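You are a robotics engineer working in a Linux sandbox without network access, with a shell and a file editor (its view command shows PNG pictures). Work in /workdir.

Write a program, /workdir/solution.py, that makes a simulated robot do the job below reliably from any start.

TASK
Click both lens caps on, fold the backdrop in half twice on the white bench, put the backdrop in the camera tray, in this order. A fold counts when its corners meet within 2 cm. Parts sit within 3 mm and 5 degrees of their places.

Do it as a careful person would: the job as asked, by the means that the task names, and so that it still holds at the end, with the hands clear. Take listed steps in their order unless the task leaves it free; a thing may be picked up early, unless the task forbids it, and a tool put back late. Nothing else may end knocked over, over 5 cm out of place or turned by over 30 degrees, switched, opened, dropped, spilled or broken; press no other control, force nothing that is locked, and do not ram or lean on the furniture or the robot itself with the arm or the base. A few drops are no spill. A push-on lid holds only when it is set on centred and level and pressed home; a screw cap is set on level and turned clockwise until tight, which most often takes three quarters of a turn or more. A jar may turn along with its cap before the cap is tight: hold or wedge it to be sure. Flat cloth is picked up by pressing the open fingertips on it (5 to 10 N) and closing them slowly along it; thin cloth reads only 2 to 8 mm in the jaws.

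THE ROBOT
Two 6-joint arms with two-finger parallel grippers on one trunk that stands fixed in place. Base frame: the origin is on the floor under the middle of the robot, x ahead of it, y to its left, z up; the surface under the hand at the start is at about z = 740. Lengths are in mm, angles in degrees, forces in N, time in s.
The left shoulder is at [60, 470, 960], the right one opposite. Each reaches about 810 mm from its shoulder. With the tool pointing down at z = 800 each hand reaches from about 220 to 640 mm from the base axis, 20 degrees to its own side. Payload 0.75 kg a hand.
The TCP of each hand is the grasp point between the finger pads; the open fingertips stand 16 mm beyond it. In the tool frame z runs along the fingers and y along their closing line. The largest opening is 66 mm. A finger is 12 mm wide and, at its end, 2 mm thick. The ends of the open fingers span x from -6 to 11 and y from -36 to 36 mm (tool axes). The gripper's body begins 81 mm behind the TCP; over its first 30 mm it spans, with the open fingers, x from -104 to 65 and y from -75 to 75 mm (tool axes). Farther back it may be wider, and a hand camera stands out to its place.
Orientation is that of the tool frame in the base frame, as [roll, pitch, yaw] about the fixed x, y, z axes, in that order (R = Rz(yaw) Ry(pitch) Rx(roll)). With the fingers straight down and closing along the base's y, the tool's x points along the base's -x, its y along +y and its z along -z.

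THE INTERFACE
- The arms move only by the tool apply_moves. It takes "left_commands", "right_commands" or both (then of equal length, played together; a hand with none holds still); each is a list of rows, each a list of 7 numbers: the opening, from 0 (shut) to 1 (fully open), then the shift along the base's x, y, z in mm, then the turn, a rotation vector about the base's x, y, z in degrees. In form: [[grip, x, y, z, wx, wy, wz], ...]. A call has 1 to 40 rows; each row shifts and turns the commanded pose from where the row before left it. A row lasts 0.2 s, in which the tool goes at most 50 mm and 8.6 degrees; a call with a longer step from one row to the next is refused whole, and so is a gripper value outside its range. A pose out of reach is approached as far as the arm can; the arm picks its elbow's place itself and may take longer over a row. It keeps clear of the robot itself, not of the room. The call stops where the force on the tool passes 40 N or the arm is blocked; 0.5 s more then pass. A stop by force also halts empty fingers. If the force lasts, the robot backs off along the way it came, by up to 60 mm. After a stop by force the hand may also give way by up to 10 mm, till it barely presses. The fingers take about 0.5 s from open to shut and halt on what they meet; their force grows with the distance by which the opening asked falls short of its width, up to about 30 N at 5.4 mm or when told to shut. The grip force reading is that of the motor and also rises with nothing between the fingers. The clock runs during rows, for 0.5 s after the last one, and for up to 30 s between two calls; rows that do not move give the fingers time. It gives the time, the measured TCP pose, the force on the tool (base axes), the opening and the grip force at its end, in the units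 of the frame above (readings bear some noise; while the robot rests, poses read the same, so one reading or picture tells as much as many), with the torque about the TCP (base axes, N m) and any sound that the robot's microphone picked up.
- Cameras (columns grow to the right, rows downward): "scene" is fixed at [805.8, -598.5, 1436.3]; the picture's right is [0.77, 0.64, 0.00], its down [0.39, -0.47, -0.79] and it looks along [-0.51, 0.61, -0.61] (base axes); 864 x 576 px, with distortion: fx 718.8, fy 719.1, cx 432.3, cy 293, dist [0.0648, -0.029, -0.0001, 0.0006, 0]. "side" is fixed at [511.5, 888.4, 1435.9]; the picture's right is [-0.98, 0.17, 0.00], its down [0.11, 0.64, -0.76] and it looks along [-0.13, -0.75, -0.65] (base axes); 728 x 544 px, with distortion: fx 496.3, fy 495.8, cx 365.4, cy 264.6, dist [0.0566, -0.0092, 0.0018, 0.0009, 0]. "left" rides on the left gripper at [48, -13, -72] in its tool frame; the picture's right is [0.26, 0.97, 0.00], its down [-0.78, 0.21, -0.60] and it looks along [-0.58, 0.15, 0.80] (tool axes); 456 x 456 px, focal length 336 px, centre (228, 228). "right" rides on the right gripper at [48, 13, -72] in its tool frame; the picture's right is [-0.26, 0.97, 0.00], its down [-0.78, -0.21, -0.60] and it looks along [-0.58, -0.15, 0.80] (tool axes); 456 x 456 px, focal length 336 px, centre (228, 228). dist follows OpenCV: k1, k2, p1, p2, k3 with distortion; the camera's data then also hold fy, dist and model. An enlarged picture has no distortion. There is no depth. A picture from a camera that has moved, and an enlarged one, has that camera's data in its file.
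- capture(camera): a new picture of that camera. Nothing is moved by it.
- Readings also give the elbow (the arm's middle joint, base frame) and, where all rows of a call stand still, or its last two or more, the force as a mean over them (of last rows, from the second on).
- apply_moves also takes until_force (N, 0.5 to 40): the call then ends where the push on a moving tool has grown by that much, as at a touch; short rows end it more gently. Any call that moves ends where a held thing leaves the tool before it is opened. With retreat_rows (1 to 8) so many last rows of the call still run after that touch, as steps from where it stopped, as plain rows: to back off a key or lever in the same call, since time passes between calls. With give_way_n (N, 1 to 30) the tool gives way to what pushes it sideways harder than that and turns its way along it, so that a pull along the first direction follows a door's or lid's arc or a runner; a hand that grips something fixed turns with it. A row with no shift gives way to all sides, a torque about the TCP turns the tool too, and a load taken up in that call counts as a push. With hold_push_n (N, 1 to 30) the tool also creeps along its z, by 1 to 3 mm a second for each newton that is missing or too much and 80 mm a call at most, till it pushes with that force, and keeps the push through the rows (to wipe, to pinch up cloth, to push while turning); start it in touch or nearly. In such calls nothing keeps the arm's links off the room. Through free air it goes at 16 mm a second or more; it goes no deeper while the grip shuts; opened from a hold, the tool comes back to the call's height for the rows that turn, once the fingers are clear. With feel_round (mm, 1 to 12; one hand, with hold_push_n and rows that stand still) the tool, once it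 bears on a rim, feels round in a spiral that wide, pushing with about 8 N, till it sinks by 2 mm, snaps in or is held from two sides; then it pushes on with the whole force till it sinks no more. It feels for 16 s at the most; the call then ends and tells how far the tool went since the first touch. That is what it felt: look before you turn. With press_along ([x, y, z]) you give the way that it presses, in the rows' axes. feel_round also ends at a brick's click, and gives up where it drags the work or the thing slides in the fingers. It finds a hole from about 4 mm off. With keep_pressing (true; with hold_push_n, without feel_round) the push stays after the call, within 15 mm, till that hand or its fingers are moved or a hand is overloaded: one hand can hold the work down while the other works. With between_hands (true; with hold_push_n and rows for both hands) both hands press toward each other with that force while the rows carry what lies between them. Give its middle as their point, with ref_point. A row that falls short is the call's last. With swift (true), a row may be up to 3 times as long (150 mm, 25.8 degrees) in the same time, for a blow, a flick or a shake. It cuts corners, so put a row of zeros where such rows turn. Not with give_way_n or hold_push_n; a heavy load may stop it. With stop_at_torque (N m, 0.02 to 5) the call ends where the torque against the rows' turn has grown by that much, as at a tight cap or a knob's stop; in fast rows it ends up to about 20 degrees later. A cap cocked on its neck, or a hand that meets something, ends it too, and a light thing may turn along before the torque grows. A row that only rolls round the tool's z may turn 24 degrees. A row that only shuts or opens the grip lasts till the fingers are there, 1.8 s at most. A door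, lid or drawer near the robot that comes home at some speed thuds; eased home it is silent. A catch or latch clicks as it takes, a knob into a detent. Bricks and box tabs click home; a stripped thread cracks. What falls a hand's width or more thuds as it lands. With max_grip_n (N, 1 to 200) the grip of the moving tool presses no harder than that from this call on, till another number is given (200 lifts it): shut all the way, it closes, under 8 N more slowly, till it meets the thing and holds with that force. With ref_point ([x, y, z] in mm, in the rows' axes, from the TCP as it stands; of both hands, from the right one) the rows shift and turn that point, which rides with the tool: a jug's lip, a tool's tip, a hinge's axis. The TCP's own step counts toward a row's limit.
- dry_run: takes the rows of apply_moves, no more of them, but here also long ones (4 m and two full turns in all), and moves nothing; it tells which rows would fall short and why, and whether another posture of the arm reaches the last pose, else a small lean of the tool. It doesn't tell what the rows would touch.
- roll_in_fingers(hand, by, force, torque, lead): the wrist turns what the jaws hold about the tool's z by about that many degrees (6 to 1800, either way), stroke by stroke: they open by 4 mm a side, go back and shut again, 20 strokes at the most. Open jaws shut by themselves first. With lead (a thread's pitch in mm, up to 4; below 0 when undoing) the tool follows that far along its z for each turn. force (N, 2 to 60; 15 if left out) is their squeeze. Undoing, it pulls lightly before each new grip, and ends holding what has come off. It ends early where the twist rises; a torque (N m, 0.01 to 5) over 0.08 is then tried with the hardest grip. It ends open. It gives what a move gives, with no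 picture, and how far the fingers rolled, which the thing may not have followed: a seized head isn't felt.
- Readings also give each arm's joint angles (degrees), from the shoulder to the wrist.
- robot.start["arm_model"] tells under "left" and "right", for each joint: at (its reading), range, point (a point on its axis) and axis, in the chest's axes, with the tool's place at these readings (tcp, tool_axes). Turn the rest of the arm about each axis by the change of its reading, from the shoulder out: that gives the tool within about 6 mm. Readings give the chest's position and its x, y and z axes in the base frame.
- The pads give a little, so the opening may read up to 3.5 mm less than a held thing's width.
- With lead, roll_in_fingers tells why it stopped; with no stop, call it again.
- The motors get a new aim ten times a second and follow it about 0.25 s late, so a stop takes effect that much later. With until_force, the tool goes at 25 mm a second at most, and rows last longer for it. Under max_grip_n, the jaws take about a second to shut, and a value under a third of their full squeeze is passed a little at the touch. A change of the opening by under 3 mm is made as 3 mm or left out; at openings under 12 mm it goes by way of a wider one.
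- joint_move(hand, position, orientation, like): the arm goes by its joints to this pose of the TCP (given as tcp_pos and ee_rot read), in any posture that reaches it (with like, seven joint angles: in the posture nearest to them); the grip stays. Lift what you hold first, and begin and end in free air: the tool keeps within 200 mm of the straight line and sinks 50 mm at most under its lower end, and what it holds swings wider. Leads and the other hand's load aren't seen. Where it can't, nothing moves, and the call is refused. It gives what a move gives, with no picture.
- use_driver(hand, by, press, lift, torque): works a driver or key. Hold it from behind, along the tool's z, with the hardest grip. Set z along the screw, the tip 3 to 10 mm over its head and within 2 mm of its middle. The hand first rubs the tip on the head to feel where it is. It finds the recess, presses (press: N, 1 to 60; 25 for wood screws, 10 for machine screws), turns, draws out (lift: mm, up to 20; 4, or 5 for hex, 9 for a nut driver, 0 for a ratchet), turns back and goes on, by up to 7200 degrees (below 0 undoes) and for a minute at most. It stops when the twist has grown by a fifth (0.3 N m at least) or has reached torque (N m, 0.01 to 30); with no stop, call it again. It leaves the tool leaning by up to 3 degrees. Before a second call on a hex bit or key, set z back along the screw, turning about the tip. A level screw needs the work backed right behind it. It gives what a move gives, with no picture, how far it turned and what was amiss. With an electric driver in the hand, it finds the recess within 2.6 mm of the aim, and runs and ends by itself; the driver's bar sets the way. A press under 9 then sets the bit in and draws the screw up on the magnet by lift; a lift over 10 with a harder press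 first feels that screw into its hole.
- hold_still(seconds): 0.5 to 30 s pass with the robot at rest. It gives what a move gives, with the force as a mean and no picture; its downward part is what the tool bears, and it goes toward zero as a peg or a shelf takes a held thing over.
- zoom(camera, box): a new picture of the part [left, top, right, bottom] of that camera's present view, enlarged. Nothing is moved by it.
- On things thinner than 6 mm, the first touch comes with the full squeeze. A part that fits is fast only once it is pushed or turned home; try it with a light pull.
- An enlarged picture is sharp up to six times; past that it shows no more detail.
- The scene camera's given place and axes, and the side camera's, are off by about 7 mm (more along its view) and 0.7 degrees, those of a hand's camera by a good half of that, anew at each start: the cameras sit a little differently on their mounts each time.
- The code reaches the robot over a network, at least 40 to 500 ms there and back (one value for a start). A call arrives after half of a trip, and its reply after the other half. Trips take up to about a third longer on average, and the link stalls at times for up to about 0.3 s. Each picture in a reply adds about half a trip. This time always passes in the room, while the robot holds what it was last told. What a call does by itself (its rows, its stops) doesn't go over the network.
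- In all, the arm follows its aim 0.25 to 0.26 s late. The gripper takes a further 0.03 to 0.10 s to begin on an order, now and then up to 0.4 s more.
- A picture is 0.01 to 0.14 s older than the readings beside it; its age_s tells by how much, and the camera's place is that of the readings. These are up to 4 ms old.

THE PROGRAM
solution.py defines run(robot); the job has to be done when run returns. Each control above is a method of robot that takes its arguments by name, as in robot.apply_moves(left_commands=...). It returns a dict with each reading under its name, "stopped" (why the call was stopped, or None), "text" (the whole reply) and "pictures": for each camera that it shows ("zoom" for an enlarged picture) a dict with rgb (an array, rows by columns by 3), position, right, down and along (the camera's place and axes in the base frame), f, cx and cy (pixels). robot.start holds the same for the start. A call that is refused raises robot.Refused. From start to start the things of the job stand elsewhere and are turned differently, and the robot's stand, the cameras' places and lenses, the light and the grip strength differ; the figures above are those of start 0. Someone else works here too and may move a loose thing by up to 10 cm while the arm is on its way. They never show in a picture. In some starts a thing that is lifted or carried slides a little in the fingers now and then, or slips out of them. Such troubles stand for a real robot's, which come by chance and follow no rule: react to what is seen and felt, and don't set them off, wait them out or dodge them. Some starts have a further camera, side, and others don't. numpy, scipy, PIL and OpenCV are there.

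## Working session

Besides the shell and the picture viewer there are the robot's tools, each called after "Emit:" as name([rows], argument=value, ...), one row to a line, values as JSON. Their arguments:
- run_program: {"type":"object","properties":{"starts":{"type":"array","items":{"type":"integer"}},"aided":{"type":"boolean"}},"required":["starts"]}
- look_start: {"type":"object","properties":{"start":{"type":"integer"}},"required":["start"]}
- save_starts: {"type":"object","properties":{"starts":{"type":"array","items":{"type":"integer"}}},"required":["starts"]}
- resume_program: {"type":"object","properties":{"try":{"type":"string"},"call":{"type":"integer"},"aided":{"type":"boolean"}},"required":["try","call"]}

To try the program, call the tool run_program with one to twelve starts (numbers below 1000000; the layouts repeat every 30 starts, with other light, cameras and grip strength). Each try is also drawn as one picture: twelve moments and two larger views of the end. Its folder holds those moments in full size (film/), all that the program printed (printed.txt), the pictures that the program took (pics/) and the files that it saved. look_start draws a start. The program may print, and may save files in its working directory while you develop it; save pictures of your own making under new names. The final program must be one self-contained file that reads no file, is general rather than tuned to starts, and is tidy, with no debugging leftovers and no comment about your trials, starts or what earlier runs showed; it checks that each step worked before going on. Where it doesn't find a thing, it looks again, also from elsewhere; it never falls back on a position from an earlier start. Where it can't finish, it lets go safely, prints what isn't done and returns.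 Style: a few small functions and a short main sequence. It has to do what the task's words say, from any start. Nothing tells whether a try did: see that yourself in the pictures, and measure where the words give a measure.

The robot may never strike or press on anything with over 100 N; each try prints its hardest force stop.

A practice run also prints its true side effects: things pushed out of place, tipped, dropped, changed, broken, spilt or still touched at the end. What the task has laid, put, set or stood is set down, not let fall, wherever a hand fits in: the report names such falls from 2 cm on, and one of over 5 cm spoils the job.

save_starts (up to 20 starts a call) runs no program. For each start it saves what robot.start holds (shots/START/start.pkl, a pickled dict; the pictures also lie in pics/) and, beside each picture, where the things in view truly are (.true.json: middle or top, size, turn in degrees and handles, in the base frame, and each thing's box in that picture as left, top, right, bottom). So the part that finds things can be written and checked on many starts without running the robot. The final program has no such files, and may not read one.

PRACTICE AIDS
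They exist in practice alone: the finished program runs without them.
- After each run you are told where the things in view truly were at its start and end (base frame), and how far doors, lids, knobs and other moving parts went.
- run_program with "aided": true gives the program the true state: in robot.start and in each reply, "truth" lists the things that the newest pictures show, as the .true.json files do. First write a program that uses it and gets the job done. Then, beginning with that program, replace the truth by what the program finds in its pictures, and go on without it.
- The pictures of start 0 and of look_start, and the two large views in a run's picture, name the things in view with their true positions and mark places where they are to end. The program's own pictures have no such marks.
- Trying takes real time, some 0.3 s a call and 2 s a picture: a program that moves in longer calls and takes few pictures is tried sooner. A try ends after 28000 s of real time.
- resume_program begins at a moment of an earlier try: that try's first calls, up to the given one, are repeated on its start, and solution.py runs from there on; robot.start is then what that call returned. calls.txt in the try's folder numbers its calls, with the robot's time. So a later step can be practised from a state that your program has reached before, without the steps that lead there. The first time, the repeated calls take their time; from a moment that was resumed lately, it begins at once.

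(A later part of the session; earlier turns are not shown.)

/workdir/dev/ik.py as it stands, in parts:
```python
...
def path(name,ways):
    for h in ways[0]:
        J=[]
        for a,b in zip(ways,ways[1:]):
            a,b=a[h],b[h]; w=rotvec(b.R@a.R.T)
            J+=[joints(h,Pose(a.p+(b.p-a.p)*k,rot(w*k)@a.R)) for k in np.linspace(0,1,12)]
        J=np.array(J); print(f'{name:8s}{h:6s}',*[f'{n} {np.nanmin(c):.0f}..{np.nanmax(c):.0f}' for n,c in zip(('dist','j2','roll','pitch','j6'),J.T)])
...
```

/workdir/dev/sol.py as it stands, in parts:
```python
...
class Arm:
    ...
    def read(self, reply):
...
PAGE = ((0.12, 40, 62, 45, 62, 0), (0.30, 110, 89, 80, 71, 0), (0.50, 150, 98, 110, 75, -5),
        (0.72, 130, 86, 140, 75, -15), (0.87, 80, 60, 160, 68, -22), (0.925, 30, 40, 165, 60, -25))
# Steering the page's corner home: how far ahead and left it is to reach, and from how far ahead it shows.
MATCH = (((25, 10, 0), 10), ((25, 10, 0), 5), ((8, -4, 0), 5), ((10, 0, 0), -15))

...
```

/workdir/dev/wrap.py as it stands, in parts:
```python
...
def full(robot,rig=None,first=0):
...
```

```bash
cd /workdir && dev/g.sh 060 '^REP (prestroke|matched|folded|end)' 110 | cut -c1-400; cat dev/g.sh
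```

```text
60: REP prestroke 55 [[22,33],[0,2],[0,-2],[32,43]] at [552,-165,745] REP matched 16 [[-4,-7],[-1,3],[1,-3],[6,5]] at [555,-167,743] REP folded 14 [[-3,-5],[-1,3],[1,-3],[6,5]] at [555,-167,743] REP end 7 [[-5,4],[0,0],[0,0],[1,6]] at [537,295,748] 
66: REP prestroke 52 [[29,32],[0,2],[0,-2],[33,38]] at [561,-172,746] REP matched 12 [[-2,-8],[0,3],[0,-3],[3,-3]] at [564,-172,743] REP folded 13 [[-2,-9],[0,3],[0,-3],[3,-3]] at [564,-172,743] REP end 5 [[-2,0],[0,0],[0,0],[2,-2]] at [530,283,747] 
75: REP prestroke 404 [[2,402],[-1,2],[1,-2],[4,398]] at [553,-182,745] REP prestroke 69 [[26,52],[1,3],[-1,-3],[35,56]] at [554,-183,744] REP matched 25 [[-1,-5],[2,4],[-2,-4],[13,15]] at [557,-190,742] REP folded 26 [[0,-5],[2,4],[-2,-4],[13,16]] at [557,-190,742] REP end 18 [[4,3],[0,1],[0,-1],[12,11]] at [534,298,748] 
77: REP prestroke 65 [[31,42],[0,2],[0,-2],[41,49]] at [561,-177,745] REP matched 14 [[-3,-10],[0,3],[0,-3],[6,-1]] at [569,-179,742] REP folded 14 [[-3,-10],[0,3],[0,-3],[6,-1]] at [569,-179,742] REP end 8 [[1,-2],[-1,0],[1,0],[6,0]] at [528,309,747] 
78: REP prestroke 55 [[23,34],[1,3],[-1,-3],[34,39]] at [560,-179,745] REP matched 13 [[-1,-9],[0,4],[0,-4],[5,-3]] at [563,-181,742] REP folded 13 [[-2,-9],[0,4],[0,-4],[4,-3]] at [564,-181,742] REP end 5 [[0,0],[1,2],[-1,-2],[4,0]] at [526,294,747] 
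89: REP prestroke 74 [[39,49],[0,2],[0,-2],[47,55]] at [552,-179,745] REP matched 12 [[-1,-5],[2,4],[-2,-4],[8,2]] at [557,-183,742] REP folded 12 [[-1,-5],[2,4],[-2,-4],[8,2]] at [557,-183,742] REP end 9 [[3,0],[-1,2],[1,-2],[8,2]] at [530,300,747] 
90: REP prestroke 65 [[22,40],[2,3],[-2,-3],[34,51]] at [553,-172,744] REP matched 19 [[-4,-12],[1,4],[-1,-4],[5,5]] at [565,-174,743] REP folded 19 [[-4,-13],[1,4],[-1,-4],[5,4]] at [565,-173,743] REP end 11 [[0,2],[1,2],[-1,-2],[6,8]] at [525,298,748] 
91: REP prestroke 57 [[23,34],[2,4],[-2,-4],[35,40]] at [557,-177,744] REP matched 19 [[-8,-11],[1,5],[-1,-5],[1,-3]] at [562,-182,743] REP folded 19 [[-8,-12],[1,4],[-1,-4],[1,-4]] at [562,-181,743] REP end 8 [[-4,-5],[0,1],[0,-1],[0,-1]] at [531,307,747] 
92: REP prestroke 65 [[35,43],[-1,2],[1,-2],[42,49]] at [548,-179,745] REP matched 12 [[-2,-7],[0,3],[0,-3],[7,1]] at [553,-184,743] REP folded 12 [[-2,-7],[0,3],[0,-3],[7,1]] at [553,-184,743] REP end 9 [[2,0],[-1,0],[1,0],[7,2]] at [527,308,747] 
93: REP prestroke 64 [[24,41],[0,2],[0,-2],[36,51]] at [548,-176,745] REP matched 22 [[1,-1],[1,4],[-1,-4],[13,13]] at [552,-182,742] REP folded 22 [[1,-1],[1,4],[-1,-4],[13,13]] at [552,-182,742] REP end 18 [[0,10],[0,2],[0,-2],[8,16]] at [545,300,748] 
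94: REP prestroke 58 [[24,34],[0,2],[0,-2],[36,43]] at [556,-174,745] REP matched 15 [[-3,-11],[-1,3],[1,-3],[9,-2]] at [566,-176,742] REP folded 15 [[-4,-11],[0,3],[0,-3],[8,-2]] at [566,-176,742] REP end 8 [[2,-5],[0,1],[0,-1],[8,0]] at [521,305,747] 
95: REP prestroke 62 [[32,40],[-3,1],[3,-1],[41,45]] at [558,-181,746] REP matched 13 [[-3,-9],[-1,3],[1,-3],[6,-1]] at [561,-185,743] REP folded 13 [[-3,-8],[-1,3],[1,-3],[7,-1]] at [561,-185,743] REP end 8 [[2,-1],[-2,0],[2,0],[6,-1]] at [521,290,747] 
#!/bin/bash
# g.sh run pattern [width]: compact grep of logs
for d in $(ls -dv /workdir/runs/$1_start*); do echo -n "${d##*start}: "; grep -E "$2" $d/log.txt | tr -s ' ' | sed 's/\. /,/g; s/\.\]/]/g; s/\[ /[/g; s/\.0\b//g; s/, /,/g' | cut -c1-${3:-200} | tr '\n' "${4:- }"; echo; done
```

```bash
cd /workdir
python3 - <<'E'
s=open('dev/sol.py').read()
s=s.replace("(0.72, 130, 86, 140, 75, -15), (0.87, 80, 60, 160, 68, -22), (0.925, 30, 40, 165, 60, -25))","(0.73, 130, 86, 140, 75, -17), (0.90, 80, 60, 160, 68, -27), (0.965, 30, 40, 165, 60, -32))")
s=s.replace("((8, -4, 0), 5), ((10, 0, 0), -15))","((8, -3, 0), 5), ((10, 1, 0), -15))")
open('dev/sol.py','w').write(s)
E
cat > solution.py <<'E'
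import sys; sys.path.insert(0,'/workdir/dev')
from wrap import *
def run(robot): full(robot)
E
diff dev/sol.py dev/sol_060.py
```

```text
587c587
<         (0.73, 130, 86, 140, 75, -17), (0.90, 80, 60, 160, 68, -27), (0.965, 30, 40, 165, 60, -32))
---
>         (0.72, 130, 86, 140, 75, -15), (0.87, 80, 60, 160, 68, -22), (0.925, 30, 40, 165, 60, -25))
589c589
< MATCH = (((25, 10, 0), 10), ((25, 10, 0), 5), ((8, -3, 0), 5), ((10, 1, 0), -15))
---
> MATCH = (((25, 10, 0), 10), ((25, 10, 0), 5), ((8, -4, 0), 5), ((10, 0, 0), -15))
```

Emit:
run_program(starts=[60,66,75,77,78,89,90,91,92,93,94,95], aided=true)

```text
start 60: the program ran to its end; ended at 196 s after 148 calls; force stops 0; side effects: none; picture: runs/062_start60/film.png
truly, at the start (base frame, mm): lens cap middle [328.0, -154.0, 747.0], turned -96.0 degrees; lens cap middle [311.0, -340.0, 747.0], turned -103.0 degrees; backdrop middle [495.0, 29.0, 751.0], its own corners [[350.0, 154.0, 741.0], [403.0, -125.0, 741.0], [639.0, -96.0, 741.0], [592.0, 188.0, 741.0]], 53% lying open; white bench top [595.0, 470.0, 740.0], turned -90.0 degrees; backdrop tray top [465.0, 405.0, 744.0], turned -90.0 degrees
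truly, at the end (base frame, mm): lens cap middle [529.0, -290.0, 821.0], turned -96.0 degrees; lens cap middle [461.0, -290.0, 821.0], turned -103.0 degrees; backdrop middle [501.0, -66.0, 746.0], its own corners [[579.0, -169.0, 741.0], [550.0, -163.0, 742.0], [553.0, -168.0, 744.0], [582.0, -163.0, 741.0]], 28% lying open; white bench top [595.0, 470.0, 740.0], turned -90.0 degrees; backdrop tray top [465.0, 405.0, 744.0], turned -90.0 degrees; filter bowl middle [575.0, -630.0, 790.0], turned -90.0 degrees

start 66: the program ran to its end; ended at 270 s after 185 calls; force stops 0; side effects: none; picture: runs/062_start66/film.png
truly, at the start (base frame, mm): lens cap middle [403.0, -166.0, 747.0], turned -87.0 degrees; lens cap middle [341.0, -209.0, 747.0], turned -88.0 degrees; backdrop middle [495.0, 29.0, 751.0], its own corners [[350.0, 154.0, 741.0], [403.0, -125.0, 741.0], [639.0, -96.0, 741.0], [592.0, 188.0, 741.0]], 53% lying open; white bench top [595.0, 470.0, 740.0], turned -90.0 degrees; backdrop tray top [465.0, 405.0, 744.0], turned -90.0 degrees; camera tray middle [465.0, 405.0, 757.0], turned -90.0 degrees
truly, at the end (base frame, mm): lens cap middle [529.0, -290.0, 821.0], turned -146.0 degrees; lens cap middle [461.0, -290.0, 821.0], turned -79.0 degrees; backdrop middle [452.0, 395.0, 749.0], its own corners [[522.0, 299.0, 750.0], [525.0, 299.0, 745.0], [525.0, 298.0, 747.0], [526.0, 299.0, 749.0]], 27% lying open; white bench top [595.0, 470.0, 740.0], turned -90.0 degrees; backdrop tray top [465.0, 405.0, 744.0], turned -90.0 degrees; camera tray middle [465.0, 405.0, 757.0], turned -90.0 degrees; stack tube middle [525.0, 610.0, 790.0], turned -90.0 degrees; test slug middle [395.0, 640.0, 752.0], turned -90.0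 degrees; test slug middle [375.0, 720.0, 752.0], turned -90.0 degrees; tube bridge middle [515.0, 710.0, 763.0], turned -95.0 degrees; filter bowl middle [575.0, -630.0, 790.0], turned -90.0 degrees

start 75: the program ran to its end; ended at 330 s after 207 calls; force stops 0; side effects: none; picture: runs/062_start75/film.png
truly, at the start (base frame, mm): lens cap middle [468.0, -151.0, 747.0], turned -68.0 degrees; lens cap middle [386.0, -282.0, 747.0], turned -95.0 degrees; backdrop middle [495.0, 29.0, 751.0], its own corners [[350.0, 154.0, 741.0], [403.0, -125.0, 741.0], [639.0, -96.0, 741.0], [592.0, 188.0, 741.0]], 53% lying open; white bench top [595.0, 470.0, 740.0], turned -90.0 degrees; backdrop tray top [465.0, 405.0, 744.0], turned -90.0 degrees; camera tray middle [465.0, 405.0, 757.0], turned -90.0 degrees
truly, at the end (base frame, mm): lens cap middle [529.0, -290.0, 821.0], turned -9.0 degrees; lens cap middle [461.0, -290.0, 821.0], turned -115.0 degrees; backdrop middle [459.0, 400.0, 749.0], its own corners [[530.0, 298.0, 750.0], [532.0, 308.0, 745.0], [534.0, 308.0, 747.0], [538.0, 304.0, 748.0]], 27% lying open; white bench top [595.0, 470.0, 740.0], turned -90.0 degrees; backdrop tray top [465.0, 405.0, 744.0], turned -90.0 degrees; camera tray middle [465.0, 405.0, 757.0], turned -90.0 degrees; stack tube middle [525.0, 610.0, 790.0], turned -90.0 degrees; test slug middle [395.0, 640.0, 752.0], turned -90.0 degrees; tube bridge middle [515.0, 710.0, 763.0], turned -95.0 degrees; test slug middle [375.0, 720.0, 752.0], turned -90.0 degrees; filter bowl middle [575.0, -630.0, 790.0], turned -90.0 degrees

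start 77: the program ran to its end; ended at 280 s after 193 calls; force stops 0; side effects: none; picture: runs/062_start77/film.png
truly, at the start (base frame, mm): lens cap middle [319.0, -245.0, 747.0], turned -89.0 degrees; lens cap middle [333.0, -362.0, 747.0], turned -90.0 degrees; backdrop middle [495.0, 29.0, 751.0], its own corners [[350.0, 154.0, 741.0], [403.0, -125.0, 741.0], [639.0, -96.0, 741.0], [592.0, 188.0, 741.0]], 53% lying open; white bench top [595.0, 470.0, 740.0], turned -90.0 degrees; backdrop tray top [465.0, 405.0, 744.0], turned -90.0 degrees; camera tray middle [465.0, 405.0, 757.0], turned -90.0 degrees
truly, at the end (base frame, mm): lens cap middle [529.0, -290.0, 821.0], turned -89.0 degrees; lens cap middle [461.0, -290.0, 821.0], turned -76.0 degrees; backdrop middle [451.0, 397.0, 749.0], its own corners [[541.0, 301.0, 747.0], [519.0, 316.0, 745.0], [517.0, 307.0, 746.0], [547.0, 301.0, 745.0]], 29% lying open; white bench top [595.0, 470.0, 740.0], turned -90.0 degrees; backdrop tray top [465.0, 405.0, 744.0], turned -90.0 degrees; camera tray middle [465.0, 405.0, 757.0], turned -90.0 degrees; stack tube middle [525.0, 610.0, 790.0], turned -90.0 degrees; test slug middle [395.0, 640.0, 752.0], turned -90.0 degrees; tube bridge middle [515.0, 710.0, 763.0], turned -95.0 degrees; test slug middle [375.0, 720.0, 752.0], turned -90.0 degrees; filter bowl middle [575.0, -630.0, 790.0], turned -90.0 degrees

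start 78: the program ran to its end; ended at 234 s after 182 calls; force stops 0; side effects: none; picture: runs/062_start78/film.png
truly, at the start (base frame, mm): lens cap middle [309.0, -250.0, 747.0], turned -61.0 degrees; lens cap middle [469.0, -375.0, 747.0], turned -87.0 degrees; backdrop middle [495.0, 29.0, 751.0], its own corners [[350.0, 154.0, 741.0], [403.0, -125.0, 741.0], [639.0, -96.0, 741.0], [592.0, 188.0, 741.0]], 53% lying open; white bench top [595.0, 470.0, 740.0], turned -90.0 degrees; backdrop tray top [465.0, 405.0, 744.0], turned -90.0 degrees; camera tray middle [465.0, 405.0, 757.0], turned -90.0 degrees
truly, at the end (base frame, mm): lens cap middle [529.0, -290.0, 821.0], turned -60.0 degrees; lens cap middle [461.0, -290.0, 821.0], turned -146.0 degrees; backdrop middle [456.0, 402.0, 749.0], its own corners [[532.0, 312.0, 750.0], [535.0, 309.0, 746.0], [536.0, 307.0, 748.0], [539.0, 316.0, 748.0]], 27% lying open; white bench top [595.0, 470.0, 740.0], turned -90.0 degrees; backdrop tray top [465.0, 405.0, 744.0], turned -90.0 degrees; camera tray middle [465.0, 405.0, 757.0], turned -90.0 degrees; stack tube middle [525.0, 610.0, 790.0], turned -90.0 degrees; test slug middle [395.0, 640.0, 752.0], turned -90.0 degrees; tube bridge middle [515.0, 710.0, 763.0], turned -95.0 degrees; test slug middle [375.0, 720.0, 752.0], turned -90.0 degrees; filter bowl middle [575.0, -630.0, 790.0], turned -90.0 degrees

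start 89: the program ran to its end; ended at 294 s after 182 calls; force stops 0; side effects: none; picture: runs/062_start89/film.png
truly, at the start (base frame, mm): lens cap middle [498.0, -178.0, 747.0], turned -109.0 degrees; lens cap middle [300.0, -213.0, 747.0], turned -57.0 degrees; backdrop middle [495.0, 29.0, 751.0], its own corners [[350.0, 154.0, 741.0], [403.0, -125.0, 741.0], [639.0, -96.0, 741.0], [592.0, 188.0, 741.0]], 53% lying open; white bench top [595.0, 470.0, 740.0], turned -90.0 degrees; backdrop tray top [465.0, 405.0, 744.0], turned -90.0 degrees; camera tray middle [465.0, 405.0, 757.0], turned -90.0 degrees
truly, at the end (base frame, mm): lens cap middle [461.0, -290.0, 821.0], turned -58.0 degrees; lens cap middle [529.0, -290.0, 821.0], turned -57.0 degrees; backdrop middle [456.0, 389.0, 749.0], its own corners [[532.0, 302.0, 750.0], [541.0, 303.0, 747.0], [539.0, 292.0, 747.0], [540.0, 305.0, 749.0]], 28% lying open; white bench top [595.0, 470.0, 740.0], turned -90.0 degrees; backdrop tray top [465.0, 405.0, 744.0], turned -90.0 degrees; camera tray middle [465.0, 405.0, 757.0], turned -90.0 degrees; stack tube middle [525.0, 610.0, 790.0], turned -90.0 degrees; test slug middle [395.0, 640.0, 752.0], turned -90.0 degrees; tube bridge middle [515.0, 710.0, 763.0], turned -95.0 degrees; test slug middle [375.0, 720.0, 752.0], turned -90.0 degrees; filter bowl middle [575.0, -630.0, 790.0], turned -90.0 degrees

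start 90: the program ran to its end; ended at 261 s after 182 calls; force stops 0; side effects: none; picture: runs/062_start90/film.png
truly, at the start (base frame, mm): lens cap middle [328.0, -154.0, 747.0], turned -96.0 degrees; lens cap middle [311.0, -340.0, 747.0], turned -103.0 degrees; backdrop middle [495.0, 29.0, 751.0], its own corners [[350.0, 154.0, 741.0], [403.0, -125.0, 741.0], [639.0, -96.0, 741.0], [592.0, 188.0, 741.0]], 53% lying open; white bench top [595.0, 470.0, 740.0], turned -90.0 degrees; backdrop tray top [465.0, 405.0, 744.0], turned -90.0 degrees; camera tray middle [465.0, 405.0, 757.0], turned -90.0 degrees
truly, at the end (base frame, mm): lens cap middle [529.0, -290.0, 821.0], turned -97.0 degrees; lens cap middle [461.0, -290.0, 821.0], turned -101.0 degrees; backdrop middle [456.0, 393.0, 749.0], its own corners [[519.0, 294.0, 749.0], [531.0, 296.0, 745.0], [528.0, 295.0, 746.0], [526.0, 296.0, 748.0]], 27% lying open; white bench top [595.0, 470.0, 740.0], turned -90.0 degrees; backdrop tray top [465.0, 405.0, 744.0], turned -90.0 degrees; camera tray middle [465.0, 405.0, 757.0], turned -90.0 degrees; stack tube middle [525.0, 610.0, 790.0], turned -90.0 degrees; test slug middle [395.0, 640.0, 752.0], turned -90.0 degrees; test slug middle [375.0, 720.0, 752.0], turned -90.0 degrees; tube bridge middle [515.0, 710.0, 763.0], turned -95.0 degrees; filter bowl middle [575.0, -630.0, 790.0], turned -90.0 degrees

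start 91: the program ran to its end; ended at 232 s after 183 calls; force stops 0; side effects: none; picture: runs/062_start91/film.png
truly, at the start (base frame, mm): lens cap middle [291.0, -140.0, 747.0], turned -85.0 degrees; lens cap middle [406.0, -206.0, 747.0], turned -119.0 degrees; backdrop middle [495.0, 29.0, 751.0], its own corners [[350.0, 154.0, 741.0], [403.0, -125.0, 741.0], [639.0, -96.0, 741.0], [592.0, 188.0, 741.0]], 53% lying open; white bench top [595.0, 470.0, 740.0], turned -90.0 degrees; backdrop tray top [465.0, 405.0, 744.0], turned -90.0 degrees; camera tray middle [465.0, 405.0, 757.0], turned -90.0 degrees
truly, at the end (base frame, mm): lens cap middle [529.0, -290.0, 821.0], turned -85.0 degrees; lens cap middle [461.0, -290.0, 821.0], turned -101.0 degrees; backdrop middle [460.0, 392.0, 750.0], its own corners [[537.0, 305.0, 749.0], [543.0, 303.0, 746.0], [542.0, 300.0, 747.0], [544.0, 307.0, 748.0]], 27% lying open; white bench top [595.0, 470.0, 740.0], turned -90.0 degrees; backdrop tray top [465.0, 405.0, 744.0], turned -90.0 degrees; camera tray middle [465.0, 405.0, 757.0], turned -90.0 degrees; stack tube middle [525.0, 610.0, 790.0], turned -90.0 degrees; test slug middle [395.0, 640.0, 752.0], turned -90.0 degrees; tube bridge middle [515.0, 710.0, 763.0], turned -95.0 degrees; test slug middle [375.0, 720.0, 752.0], turned -90.0 degrees; filter bowl middle [575.0, -630.0, 790.0], turned -90.0 degrees

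start 92: the program ran to its end; ended at 183 s after 152 calls; force stops 0; side effects: backdrop is still touched; picture: runs/062_start92/film.png
truly, at the start (base frame, mm): lens cap middle [368.0, -241.0, 747.0], turned -97.0 degrees; lens cap middle [296.0, -319.0, 747.0], turned -55.0 degrees; backdrop middle [495.0, 29.0, 751.0], its own corners [[350.0, 154.0, 741.0], [403.0, -125.0, 741.0], [639.0, -96.0, 741.0], [592.0, 188.0, 741.0]], 53% lying open; white bench top [595.0, 470.0, 740.0], turned -90.0 degrees; backdrop tray top [465.0, 405.0, 744.0], turned -90.0 degrees; camera tray middle [465.0, 405.0, 757.0], turned -90.0 degrees
truly, at the end (base frame, mm): lens cap middle [461.0, -290.0, 821.0], turned -98.0 degrees; lens cap middle [529.0, -290.0, 821.0], turned -55.0 degrees; backdrop middle [493.0, -85.0, 746.0], its own corners [[558.0, -203.0, 741.0], [536.0, -177.0, 741.0], [539.0, -184.0, 742.0], [565.0, -198.0, 741.0]], 30% lying open; white bench top [595.0, 470.0, 740.0], turned -90.0 degrees; backdrop tray top [465.0, 405.0, 744.0], turned -90.0 degrees; filter bowl middle [575.0, -630.0, 790.0], turned -90.0 degrees

start 93: the program ran to its end; ended at 236 s after 185 calls; force stops 0; side effects: none; picture: runs/062_start93/film.png
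truly, at the start (base frame, mm): lens cap middle [406.0, -155.0, 747.0], turned -75.0 degrees; lens cap middle [300.0, -248.0, 747.0], turned -113.0 degrees; backdrop middle [495.0, 29.0, 751.0], its own corners [[350.0, 154.0, 741.0], [403.0, -125.0, 741.0], [639.0, -96.0, 741.0], [592.0, 188.0, 741.0]], 53% lying open; white bench top [595.0, 470.0, 740.0], turned -90.0 degrees; backdrop tray top [465.0, 405.0, 744.0], turned -90.0 degrees
truly, at the end (base frame, mm): lens cap middle [529.0, -290.0, 821.0], turned -147.0 degrees; lens cap middle [461.0, -290.0, 821.0], turned -114.0 degrees; backdrop middle [453.0, 396.0, 749.0], its own corners [[524.0, 300.0, 750.0], [530.0, 301.0, 746.0], [530.0, 300.0, 747.0], [530.0, 302.0, 749.0]], 27% lying open; white bench top [595.0, 470.0, 740.0], turned -90.0 degrees; backdrop tray top [465.0, 405.0, 744.0], turned -90.0 degrees; camera tray middle [465.0, 405.0, 757.0], turned -90.0 degrees; stack tube middle [525.0, 610.0, 790.0], turned -90.0 degrees; test slug middle [395.0, 640.0, 752.0], turned -90.0 degrees; tube bridge middle [515.0, 710.0, 763.0], turned -95.0 degrees; test slug middle [375.0, 720.0, 752.0], turned -90.0 degrees; filter bowl middle [575.0, -630.0, 790.0], turned -90.0 degrees

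start 94: the program ran to its end; ended at 256 s after 181 calls; force stops 0; side effects: none; picture: runs/062_start94/film.png
truly, at the start (base frame, mm): lens cap middle [350.0, -252.0, 747.0], turned -69.0 degrees; lens cap middle [290.0, -349.0, 747.0], turned -94.0 degrees; backdrop middle [495.0, 29.0, 751.0], its own corners [[350.0, 154.0, 741.0], [403.0, -125.0, 741.0], [639.0, -96.0, 741.0], [592.0, 188.0, 741.0]], 53% lying open; white bench top [595.0, 470.0, 740.0], turned -90.0 degrees; backdrop tray top [465.0, 405.0, 744.0], turned -90.0 degrees
truly, at the end (base frame, mm): lens cap middle [461.0, -290.0, 821.0], turned -82.0 degrees; lens cap middle [529.0, -290.0, 821.0], turned -97.0 degrees; backdrop middle [456.0, 395.0, 749.0], its own corners [[529.0, 302.0, 749.0], [534.0, 304.0, 746.0], [532.0, 297.0, 747.0], [535.0, 304.0, 748.0]], 27% lying open; white bench top [595.0, 470.0, 740.0], turned -90.0 degrees; backdrop tray top [465.0, 405.0, 744.0], turned -90.0 degrees; camera tray middle [465.0, 405.0, 757.0], turned -90.0 degrees; stack tube middle [525.0, 610.0, 790.0], turned -90.0 degrees; test slug middle [395.0, 640.0, 752.0], turned -90.0 degrees; test slug middle [375.0, 720.0, 752.0], turned -90.0 degrees; tube bridge middle [515.0, 710.0, 763.0], turned -95.0 degrees; filter bowl middle [575.0, -630.0, 790.0], turned -90.0 degrees

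start 95: the program ran to its end; ended at 313 s after 207 calls; force stops 0; side effects: none; picture: runs/062_start95/film.png
truly, at the start (base frame, mm): lens cap middle [324.0, -154.0, 747.0], turned -76.0 degrees; lens cap middle [325.0, -229.0, 747.0], turned -124.0 degrees; backdrop middle [495.0, 29.0, 751.0], its own corners [[350.0, 154.0, 741.0], [403.0, -125.0, 741.0], [639.0, -96.0, 741.0], [592.0, 188.0, 741.0]], 53% lying open; white bench top [595.0, 470.0, 740.0], turned -90.0 degrees; backdrop tray top [465.0, 405.0, 744.0], turned -90.0 degrees; camera tray middle [465.0, 405.0, 757.0], turned -90.0 degrees
truly, at the end (base frame, mm): lens cap middle [529.0, -290.0, 821.0], turned -78.0 degrees; lens cap middle [461.0, -290.0, 821.0], turned -122.0 degrees; backdrop middle [458.0, 399.0, 749.0], its own corners [[537.0, 307.0, 750.0], [535.0, 310.0, 745.0], [540.0, 309.0, 747.0], [542.0, 308.0, 748.0]], 27% lying open; white bench top [595.0, 470.0, 740.0], turned -90.0 degrees; backdrop tray top [465.0, 405.0, 744.0], turned -90.0 degrees; camera tray middle [465.0, 405.0, 757.0], turned -90.0 degrees; stack tube middle [525.0, 610.0, 790.0], turned -90.0 degrees; test slug middle [395.0, 640.0, 752.0], turned -90.0 degrees; tube bridge middle [515.0, 710.0, 763.0], turned -95.0 degrees; test slug middle [375.0, 720.0, 752.0], turned -90.0 degrees; filter bowl middle [575.0, -630.0, 790.0], turned -90.0 degrees
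```

```bash
cd /workdir && dev/g.sh 062 '^REP (prestroke|folded)|TROUBLE|EVENT' 90 | sed 's/REP //g; s/ at \[[-0-9,]*\]//g' | cut -c1-330; for s in 60 77 92; do echo == $s; grep -E '^(OVER|EVENT|TROUBLE|LOW|PAIR)|matched' runs/062_start$s/log.txt | cut -c1-200; done
```

```text
60: EVENT call 45 t 57.5 stopped in row 8 (right hand): it sank and bears again,or is held fro EVENT call 68 t 88.3 stopped in row 8 (right hand): it sank and bears again,or is held fro prestroke 37 [[31,7],[-1,2],[1,-2],[34,15]] TROUBLE folding the backdrop the free corner of the second fold was not seen EVENT call 144 t 189.1 
66: EVENT call 45 t 59.2 stopped in row 8 (right hand): it sank and bears again,or is held fro EVENT call 71 t 94.1 stopped in row 8 (right hand): it sank and bears again,or is held fro prestroke 44 [[27,18],[0,2],[0,-2],[35,25]] folded 11 [[-2,-7],[-1,3],[1,-3],[4,-3]] 
75: EVENT call 55 t 80.5 stopped in row 8 (right hand): it sank and bears again,or is held fro EVENT call 81 t 121.6 stopped in row 8 (right hand): it sank and bears again,or is held fr prestroke 404 [[-2,401],[-1,2],[1,-2],[3,397]] prestroke 52 [[23,32],[0,2],[0,-2],[33,39]] folded 23 [[-7,-18],[0,3],[0,-3],[4,-8]] 
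77: EVENT call 46 t 61.9 stopped in row 8 (right hand): it sank and bears again,or is held fro EVENT call 70 t 97.6 stopped in row 8 (right hand): it sank and bears again,or is held fro prestroke 55 [[36,20],[1,3],[-1,-3],[45,27]] EVENT call 145 t 209.6 None left hand out of reach,approached as far as the arm can: row 3 EVENT ca
78: EVENT call 45 t 51.6 stopped in row 8 (right hand): it sank and bears again,or is held fro EVENT call 68 t 80.4 stopped in row 8 (right hand): it sank and bears again,or is held fro prestroke 45 [[21,17],[0,3],[0,-3],[33,27]] folded 14 [[-3,-6],[-1,3],[1,-3],[7,4]] 
89: EVENT call 45 t 67.6 stopped in row 8 (right hand): it sank and bears again,or is held fro EVENT call 68 t 104.2 stopped in row 8 (right hand): it sank and bears again,or is held fr prestroke 65 [[36,29],[0,4],[0,-4],[48,40]] folded 17 [[-9,-9],[0,5],[0,-5],[2,-1]] 
90: EVENT call 45 t 56.5 stopped in row 8 (right hand): it sank and bears again,or is held fro EVENT call 69 t 91.2 stopped in row 8 (right hand): it sank and bears again,or is held fro prestroke 41 [[14,12],[3,3],[-3,-3],[28,24]] folded 20 [[-12,-12],[1,3],[-1,-3],[-1,-3]] 
91: EVENT call 46 t 52.2 stopped in row 8 (right hand): it sank and bears again,or is held fro EVENT call 69 t 80.8 stopped in row 8 (right hand): it sank and bears again,or is held fro prestroke 43 [[19,18],[1,3],[-1,-3],[32,24]] folded 13 [[-6,-7],[0,4],[0,-4],[3,-2]] 
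92: EVENT call 45 t 48.4 stopped in row 8 (right hand): it sank and bears again,or is held fro EVENT call 68 t 77.4 stopped in row 8 (right hand): it sank and bears again,or is held fro prestroke 50 [[31,19],[0,2],[0,-2],[41,26]] TROUBLE folding the backdrop the free corner of the second fold was not seen EVENT call 148 t 177.1 
93: EVENT call 45 t 49.5 stopped in row 8 (right hand): it sank and bears again,or is held fro EVENT call 71 t 81 stopped in row 8 (right hand): it sank and bears again,or is held from  prestroke 43 [[24,16],[0,2],[0,-2],[35,23]] folded 12 [[-5,-7],[0,3],[0,-3],[2,-2]] 
94: EVENT call 45 t 55.9 stopped in row 8 (right hand): it sank and bears again,or is held fro EVENT call 68 t 90.2 stopped in row 8 (right hand): it sank and bears again,or is held fro prestroke 52 [[29,22],[0,4],[0,-4],[40,30]] folded 14 [[-3,-9],[0,4],[0,-4],[4,-4]] 
95: EVENT call 55 t 74.1 stopped in row 8 (right hand): it sank and bears again,or is held fro EVENT call 91 t 127.9 stopped in row 8 (right hand): it sank and bears again,or is held fr prestroke 54 [[30,30],[-2,2],[2,-2],[41,35]] folded 14 [[-9,-8],[-2,2],[2,-2],[3,-1]] 
== 60
EVENT call 45 t 57.5 stopped in row 8 (right hand): it sank and bears again, or is held from two sides; the commanded pose is now the measured one heard: snap stopped in row 8 (right hand): it sank an
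EVENT call 68 t 88.3 stopped in row 8 (right hand): it sank and bears again, or is held from two sides; the commanded pose is now the measured one heard: snap stopped in row 8 (right hand): it sank an
PAIR [-1.  6.] [-2.  4.]
LOW [ 1. -0.] [[-1.0, 5.0, 1.0], [1.0, 1.0, 3.0]]
OVER [31.  5.] [[30, 9], [33, 16], [-1, 4]] hand [-110.   15.   23.]
TROUBLE folding the backdrop the free corner of the second fold was not seen
EVENT call 144 t 189.1 stopped in row 9 (left hand): the force on the tool changed by as much as was asked; the commanded pose now lies on the row's line, as far along as the tool got stopped in row 9
EVENT call 146 t 193.1 None left hand out of reach, approached as far as the arm can: row 6 (row 6: joint 6 at its end (1 is at the shoulder); short by 19.0 m
== 77
EVENT call 46 t 61.9 stopped in row 8 (right hand): it sank and bears again, or is held from two sides; the commanded pose is now the measured one heard: snap stopped in row 8 (right hand): it sank an
EVENT call 70 t 97.6 stopped in row 8 (right hand): it sank and bears again, or is held from two sides; the commanded pose is now the measured one heard: snap stopped in row 8 (right hand): it sank an
PAIR [-5.  6.] [0. 5.]
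LOW [ 1. -2.] [[5.0, -2.0, 1.0], [4.0, -7.0, 3.0]]
OVER [44. 20.] [[37, 23], [46, 30], [1, 6]] hand [-103.   24.   18.]
OVER [12. 33.] [[33, 10], [37, 15], [-1, 6]] hand [-142.   15.   16.]
EVENT call 145 t 209.6 None left hand out of reach, approached as far as the arm can: row 3 (row 3: joint 6 at its end (1 is at the shoulder); short by 6.0 mm
EVENT call 146 t 210.5 None left hand out of reach, approached as far as the arm can: row 1 (row 1: joint 6 at its end (1 is at the shoulder); short by 8.0 mm
OVER [ 6. 22.] [[23, -11], [29, -4], [-1, 6]] hand [-141.   -3.   45.]
EVENT call 149 t 212.7 None left hand out of reach, approached as far as the arm can: row 3 (row 3: joint 2, 6 at its end (1 is at the shoulder); short by 7.0
EVENT call 150 t 213.6 None left hand out of reach, approached as far as the arm can: row 1 (row 1: joint 2, 6 at its end (1 is at the shoulder); short by 6.0
OVER [ 6. 22.] [[24, -14], [30, -6], [0, 9]] hand [-143.  -11.   34.]
EVENT call 153 t 215.6 None left hand out of reach, approached as far as the arm can: row 2 (row 2: joint 2, 6 at its end (1 is at the shoulder); short by 9.0
EVENT call 154 t 216.5 None left hand out of reach, approached as far as the arm can: row 1 (row 1: joint 2, 6 at its end (1 is at the shoulder); short by 20.
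OVER [ -0. -33.] [[23, -19], [29, -11], [0, 8]] hand [-144.  -16.   33.]
REP matched 35 [[23, -23], [0, 4], [0, -4], [29, -15]] at [555, -185, 742]
 216.5 matched   l p[ 440.9 -172.   775.4] lag[0. 0. 0.] F[-5.5 14.2  7.3] w2.4 left hand out of reach, approached as far as the arm can: row 1 (row 1: joint 2, 6 at its end (1 is at the shoulder); sh
TROUBLE putting the backdrop in the tray the folds shifted on the way to the tray
== 92
EVENT call 45 t 48.4 stopped in row 8 (right hand): it sank and bears again, or is held from two sides; the commanded pose is now the measured one heard: snap stopped in row 8 (right hand): it sank an
EVENT call 68 t 77.4 stopped in row 8 (right hand): it sank and bears again, or is held from two sides; the commanded pose is now the measured one heard: snap stopped in row 8 (right hand): it sank an
PAIR [-3.  5.] [-1.  4.]
LOW [ 3. -4.] [[-7.0, -6.0, 1.0], [-6.0, -10.0, 3.0]]
OVER [40. 19.] [[31, 21], [41, 28], [0, 4]] hand [-106.   25.   25.]
OVER [12. 34.] [[34, 15], [37, 18], [-3, 5]] hand [-142.   16.   23.]
TROUBLE folding the backdrop the free corner of the second fold was not seen
EVENT call 148 t 177.1 None left hand out of reach, approached as far as the arm can: row 5 (row 5: joint 2 at its end (1 is at the shoulder); short by 5.0 mm
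EVENT call 150 t 180.3 None left hand out of reach, approached as far as the arm can: row 4 (row 4: joint 6 at its end (1 is at the shoulder); short by 10.0 m
```

```bash
cd /workdir && cat dev/over.sh; for s in 66 75 78 89 90 91 93 94 95; do echo == $s; grep -E '^(OVER)|REP (matched|stroked)' runs/062_start$s/log.txt | tr -s ' ' | sed 's/\. /,/g; s/\.\]/]/g; s/\[ /[/g; s/, /,/g; s/ at .*//' | cut -c1-100; done
```

```text
for d in $(ls -dv /workdir/runs/$1_start*); do echo -n "${d##*start}: "; grep -E '^(OVER|REP (prestroke|stroked|folded|end))' $d/log.txt | tr -s ' ' | sed -E 's/REP (p|s|f|e)[a-z]* ([0-9]+) \[\[([-0-9, ]*)\], \[[-0-9, ]*\], \[[-0-9, ]*\], \[([-0-9, ]*)\]\] at.*/\U\1\2(\3|\4)/; s/OVER //; s/ hand.*//; s/\. ?/ /g; s/, /,/g; s/,\[[-0-9,]*\]\]/]/; s/\[ /[/g; s/ \]/]/g; s/ \[\[/(/; s/\],\[/|/; s/\]\]/)/' | tail -n +${2:-3} | tr '\n' ' '; echo; done
== 66
OVER [34,18] [[27,21],[34,28],[-1,5]] hand [-110,19,20]
REP stroked 32 [[24,11],[-1,3],[1,-3],[27,14]]
OVER [30,12] [[22,12],[26,16],[-2,6]] hand [-117,19,19]
OVER [23,4] [[13,5],[18,10],[-2,6]] hand [-121,18,32]
OVER [23,4] [[13,5],[18,10],[-2,6]] hand [-121,18,32]
OVER [9,-4] [[-2,-3],[4,1],[-2,6]] hand [-136,21,33]
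REP matched 10 [[-1,-6],[-1,3],[1,-3],[5,-2]]
== 75
REP stroked 389 [[-9,387],[0,3],[0,-3],[-4,383]]
OVER [31,32] [[24,34],[33,41],[1,4]] hand [-111,21,20]
REP stroked 28 [[11,10],[0,3],[0,-3],[18,18]]
OVER [22,18] [[10,12],[17,20],[-1,7]] hand [-124,23,20]
OVER [18,10] [[3,1],[13,11],[-1,7]] hand [-124,13,37]
OVER [18,9] [[3,1],[13,11],[-1,7]] hand [-124,13,37]
OVER [6,-17] [[-8,-15],[4,-5],[-1,7]] hand [-130,4,45]
REP matched 23 [[-7,-18],[0,3],[0,-3],[4,-8]]
== 78
OVER [33,18] [[21,20],[33,29],[-1,6]] hand [-112,22,20]
REP stroked 36 [[23,9],[-1,3],[1,-3],[30,19]]
OVER [30,11] [[20,11],[28,22],[-2,7]] hand [-116,23,19]
OVER [23,7] [[12,6],[20,17],[-2,7]] hand [-120,25,34]
OVER [23,7] [[12,6],[20,17],[-2,7]] hand [-120,25,34]
OVER [10,-2] [[-4,-2],[6,8],[-2,6]] hand [-135,25,32]
REP matched 14 [[-3,-5],[-1,3],[1,-3],[7,5]]
== 89
OVER [45,29] [[36,33],[48,43],[0,7]] hand [-106,26,19]
REP stroked 42 [[22,13],[0,6],[0,-6],[31,23]]
OVER [34,17] [[21,17],[30,27],[1,11]] hand [-121,29,16]
OVER [24,10] [[10,9],[18,18],[1,10]] hand [-129,27,31]
OVER [23,9] [[10,9],[18,18],[1,10]] hand [-129,27,31]
OVER [7,-4] [[-8,-4],[3,4],[1,10]] hand [-144,25,32]
REP matched 17 [[-8,-9],[0,5],[0,-5],[2,-1]]
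== 90
OVER [24,12] [[18,15],[31,26],[6,6]] hand [-118,13,20]
REP stroked 33 [[15,7],[1,3],[-1,-3],[25,18]]
OVER [28,10] [[15,9],[24,19],[2,5]] hand [-115,18,20]
OVER [28,10] [[15,9],[24,19],[2,5]] hand [-115,18,20]
OVER [28,10] [[15,9],[24,19],[2,5]] hand [-115,18,20]
OVER [6,-7] [[-11,-9],[0,0],[2,5]] hand [-136,16,33]
REP matched 20 [[-12,-12],[1,3],[-1,-3],[-1,-3]]
== 91
OVER [31,21] [[20,21],[33,28],[2,6]] hand [-112,22,18]
REP stroked 36 [[20,12],[1,4],[-1,-4],[27,18]]
OVER [31,14] [[18,15],[27,21],[1,8]] hand [-114,25,18]
OVER [24,9] [[10,7],[19,14],[1,7]] hand [-119,24,33]
OVER [24,9] [[10,7],[19,14],[1,7]] hand [-119,24,33]
OVER [10,-2] [[-6,-3],[4,2],[1,7]] hand [-134,23,32]
REP matched 13 [[-6,-6],[1,4],[-1,-4],[3,-1]]
== 93
OVER [33,18] [[24,19],[35,26],[-1,5]] hand [-112,17,20]
REP stroked 34 [[23,11],[0,3],[0,-3],[28,16]]
OVER [30,12] [[21,13],[27,18],[-1,6]] hand [-116,17,19]
OVER [24,8] [[12,7],[20,13],[-1,6]] hand [-120,18,33]
OVER [24,8] [[12,7],[20,13],[-1,6]] hand [-120,18,33]
OVER [9,-3] [[-6,-4],[3,1],[-1,6]] hand [-137,17,32]
REP matched 12 [[-5,-7],[0,3],[0,-3],[3,-2]]
== 94
OVER [37,21] [[30,25],[40,33],[0,7]] hand [-109,21,17]
REP stroked 31 [[20,9],[0,4],[0,-4],[26,15]]
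OVER [26,11] [[18,11],[22,16],[-1,8]] hand [-121,19,21]
OVER [26,11] [[18,11],[22,16],[-1,8]] hand [-121,19,21]
OVER [26,11] [[18,11],[22,16],[-1,8]] hand [-121,19,21]
OVER [9,-5] [[-3,-6],[4,0],[-1,7]] hand [-138,17,33]
REP matched 14 [[-3,-10],[0,3],[0,-3],[4,-3]]
== 95
OVER [38,30] [[28,32],[39,37],[-3,5]] hand [-107,23,22]
REP stroked 32 [[18,8],[-2,2],[2,-2],[27,15]]
OVER [29,9] [[15,10],[25,17],[-3,5]] hand [-118,24,19]
OVER [23,7] [[7,6],[19,13],[-3,5]] hand [-123,27,31]
OVER [23,7] [[7,6],[19,13],[-3,5]] hand [-123,27,31]
OVER [7,-5] [[-11,-5],[1,1],[-3,5]] hand [-138,26,34]
REP matched 13 [[-9,-7],[-2,2],[2,-2],[3,-1]]
```

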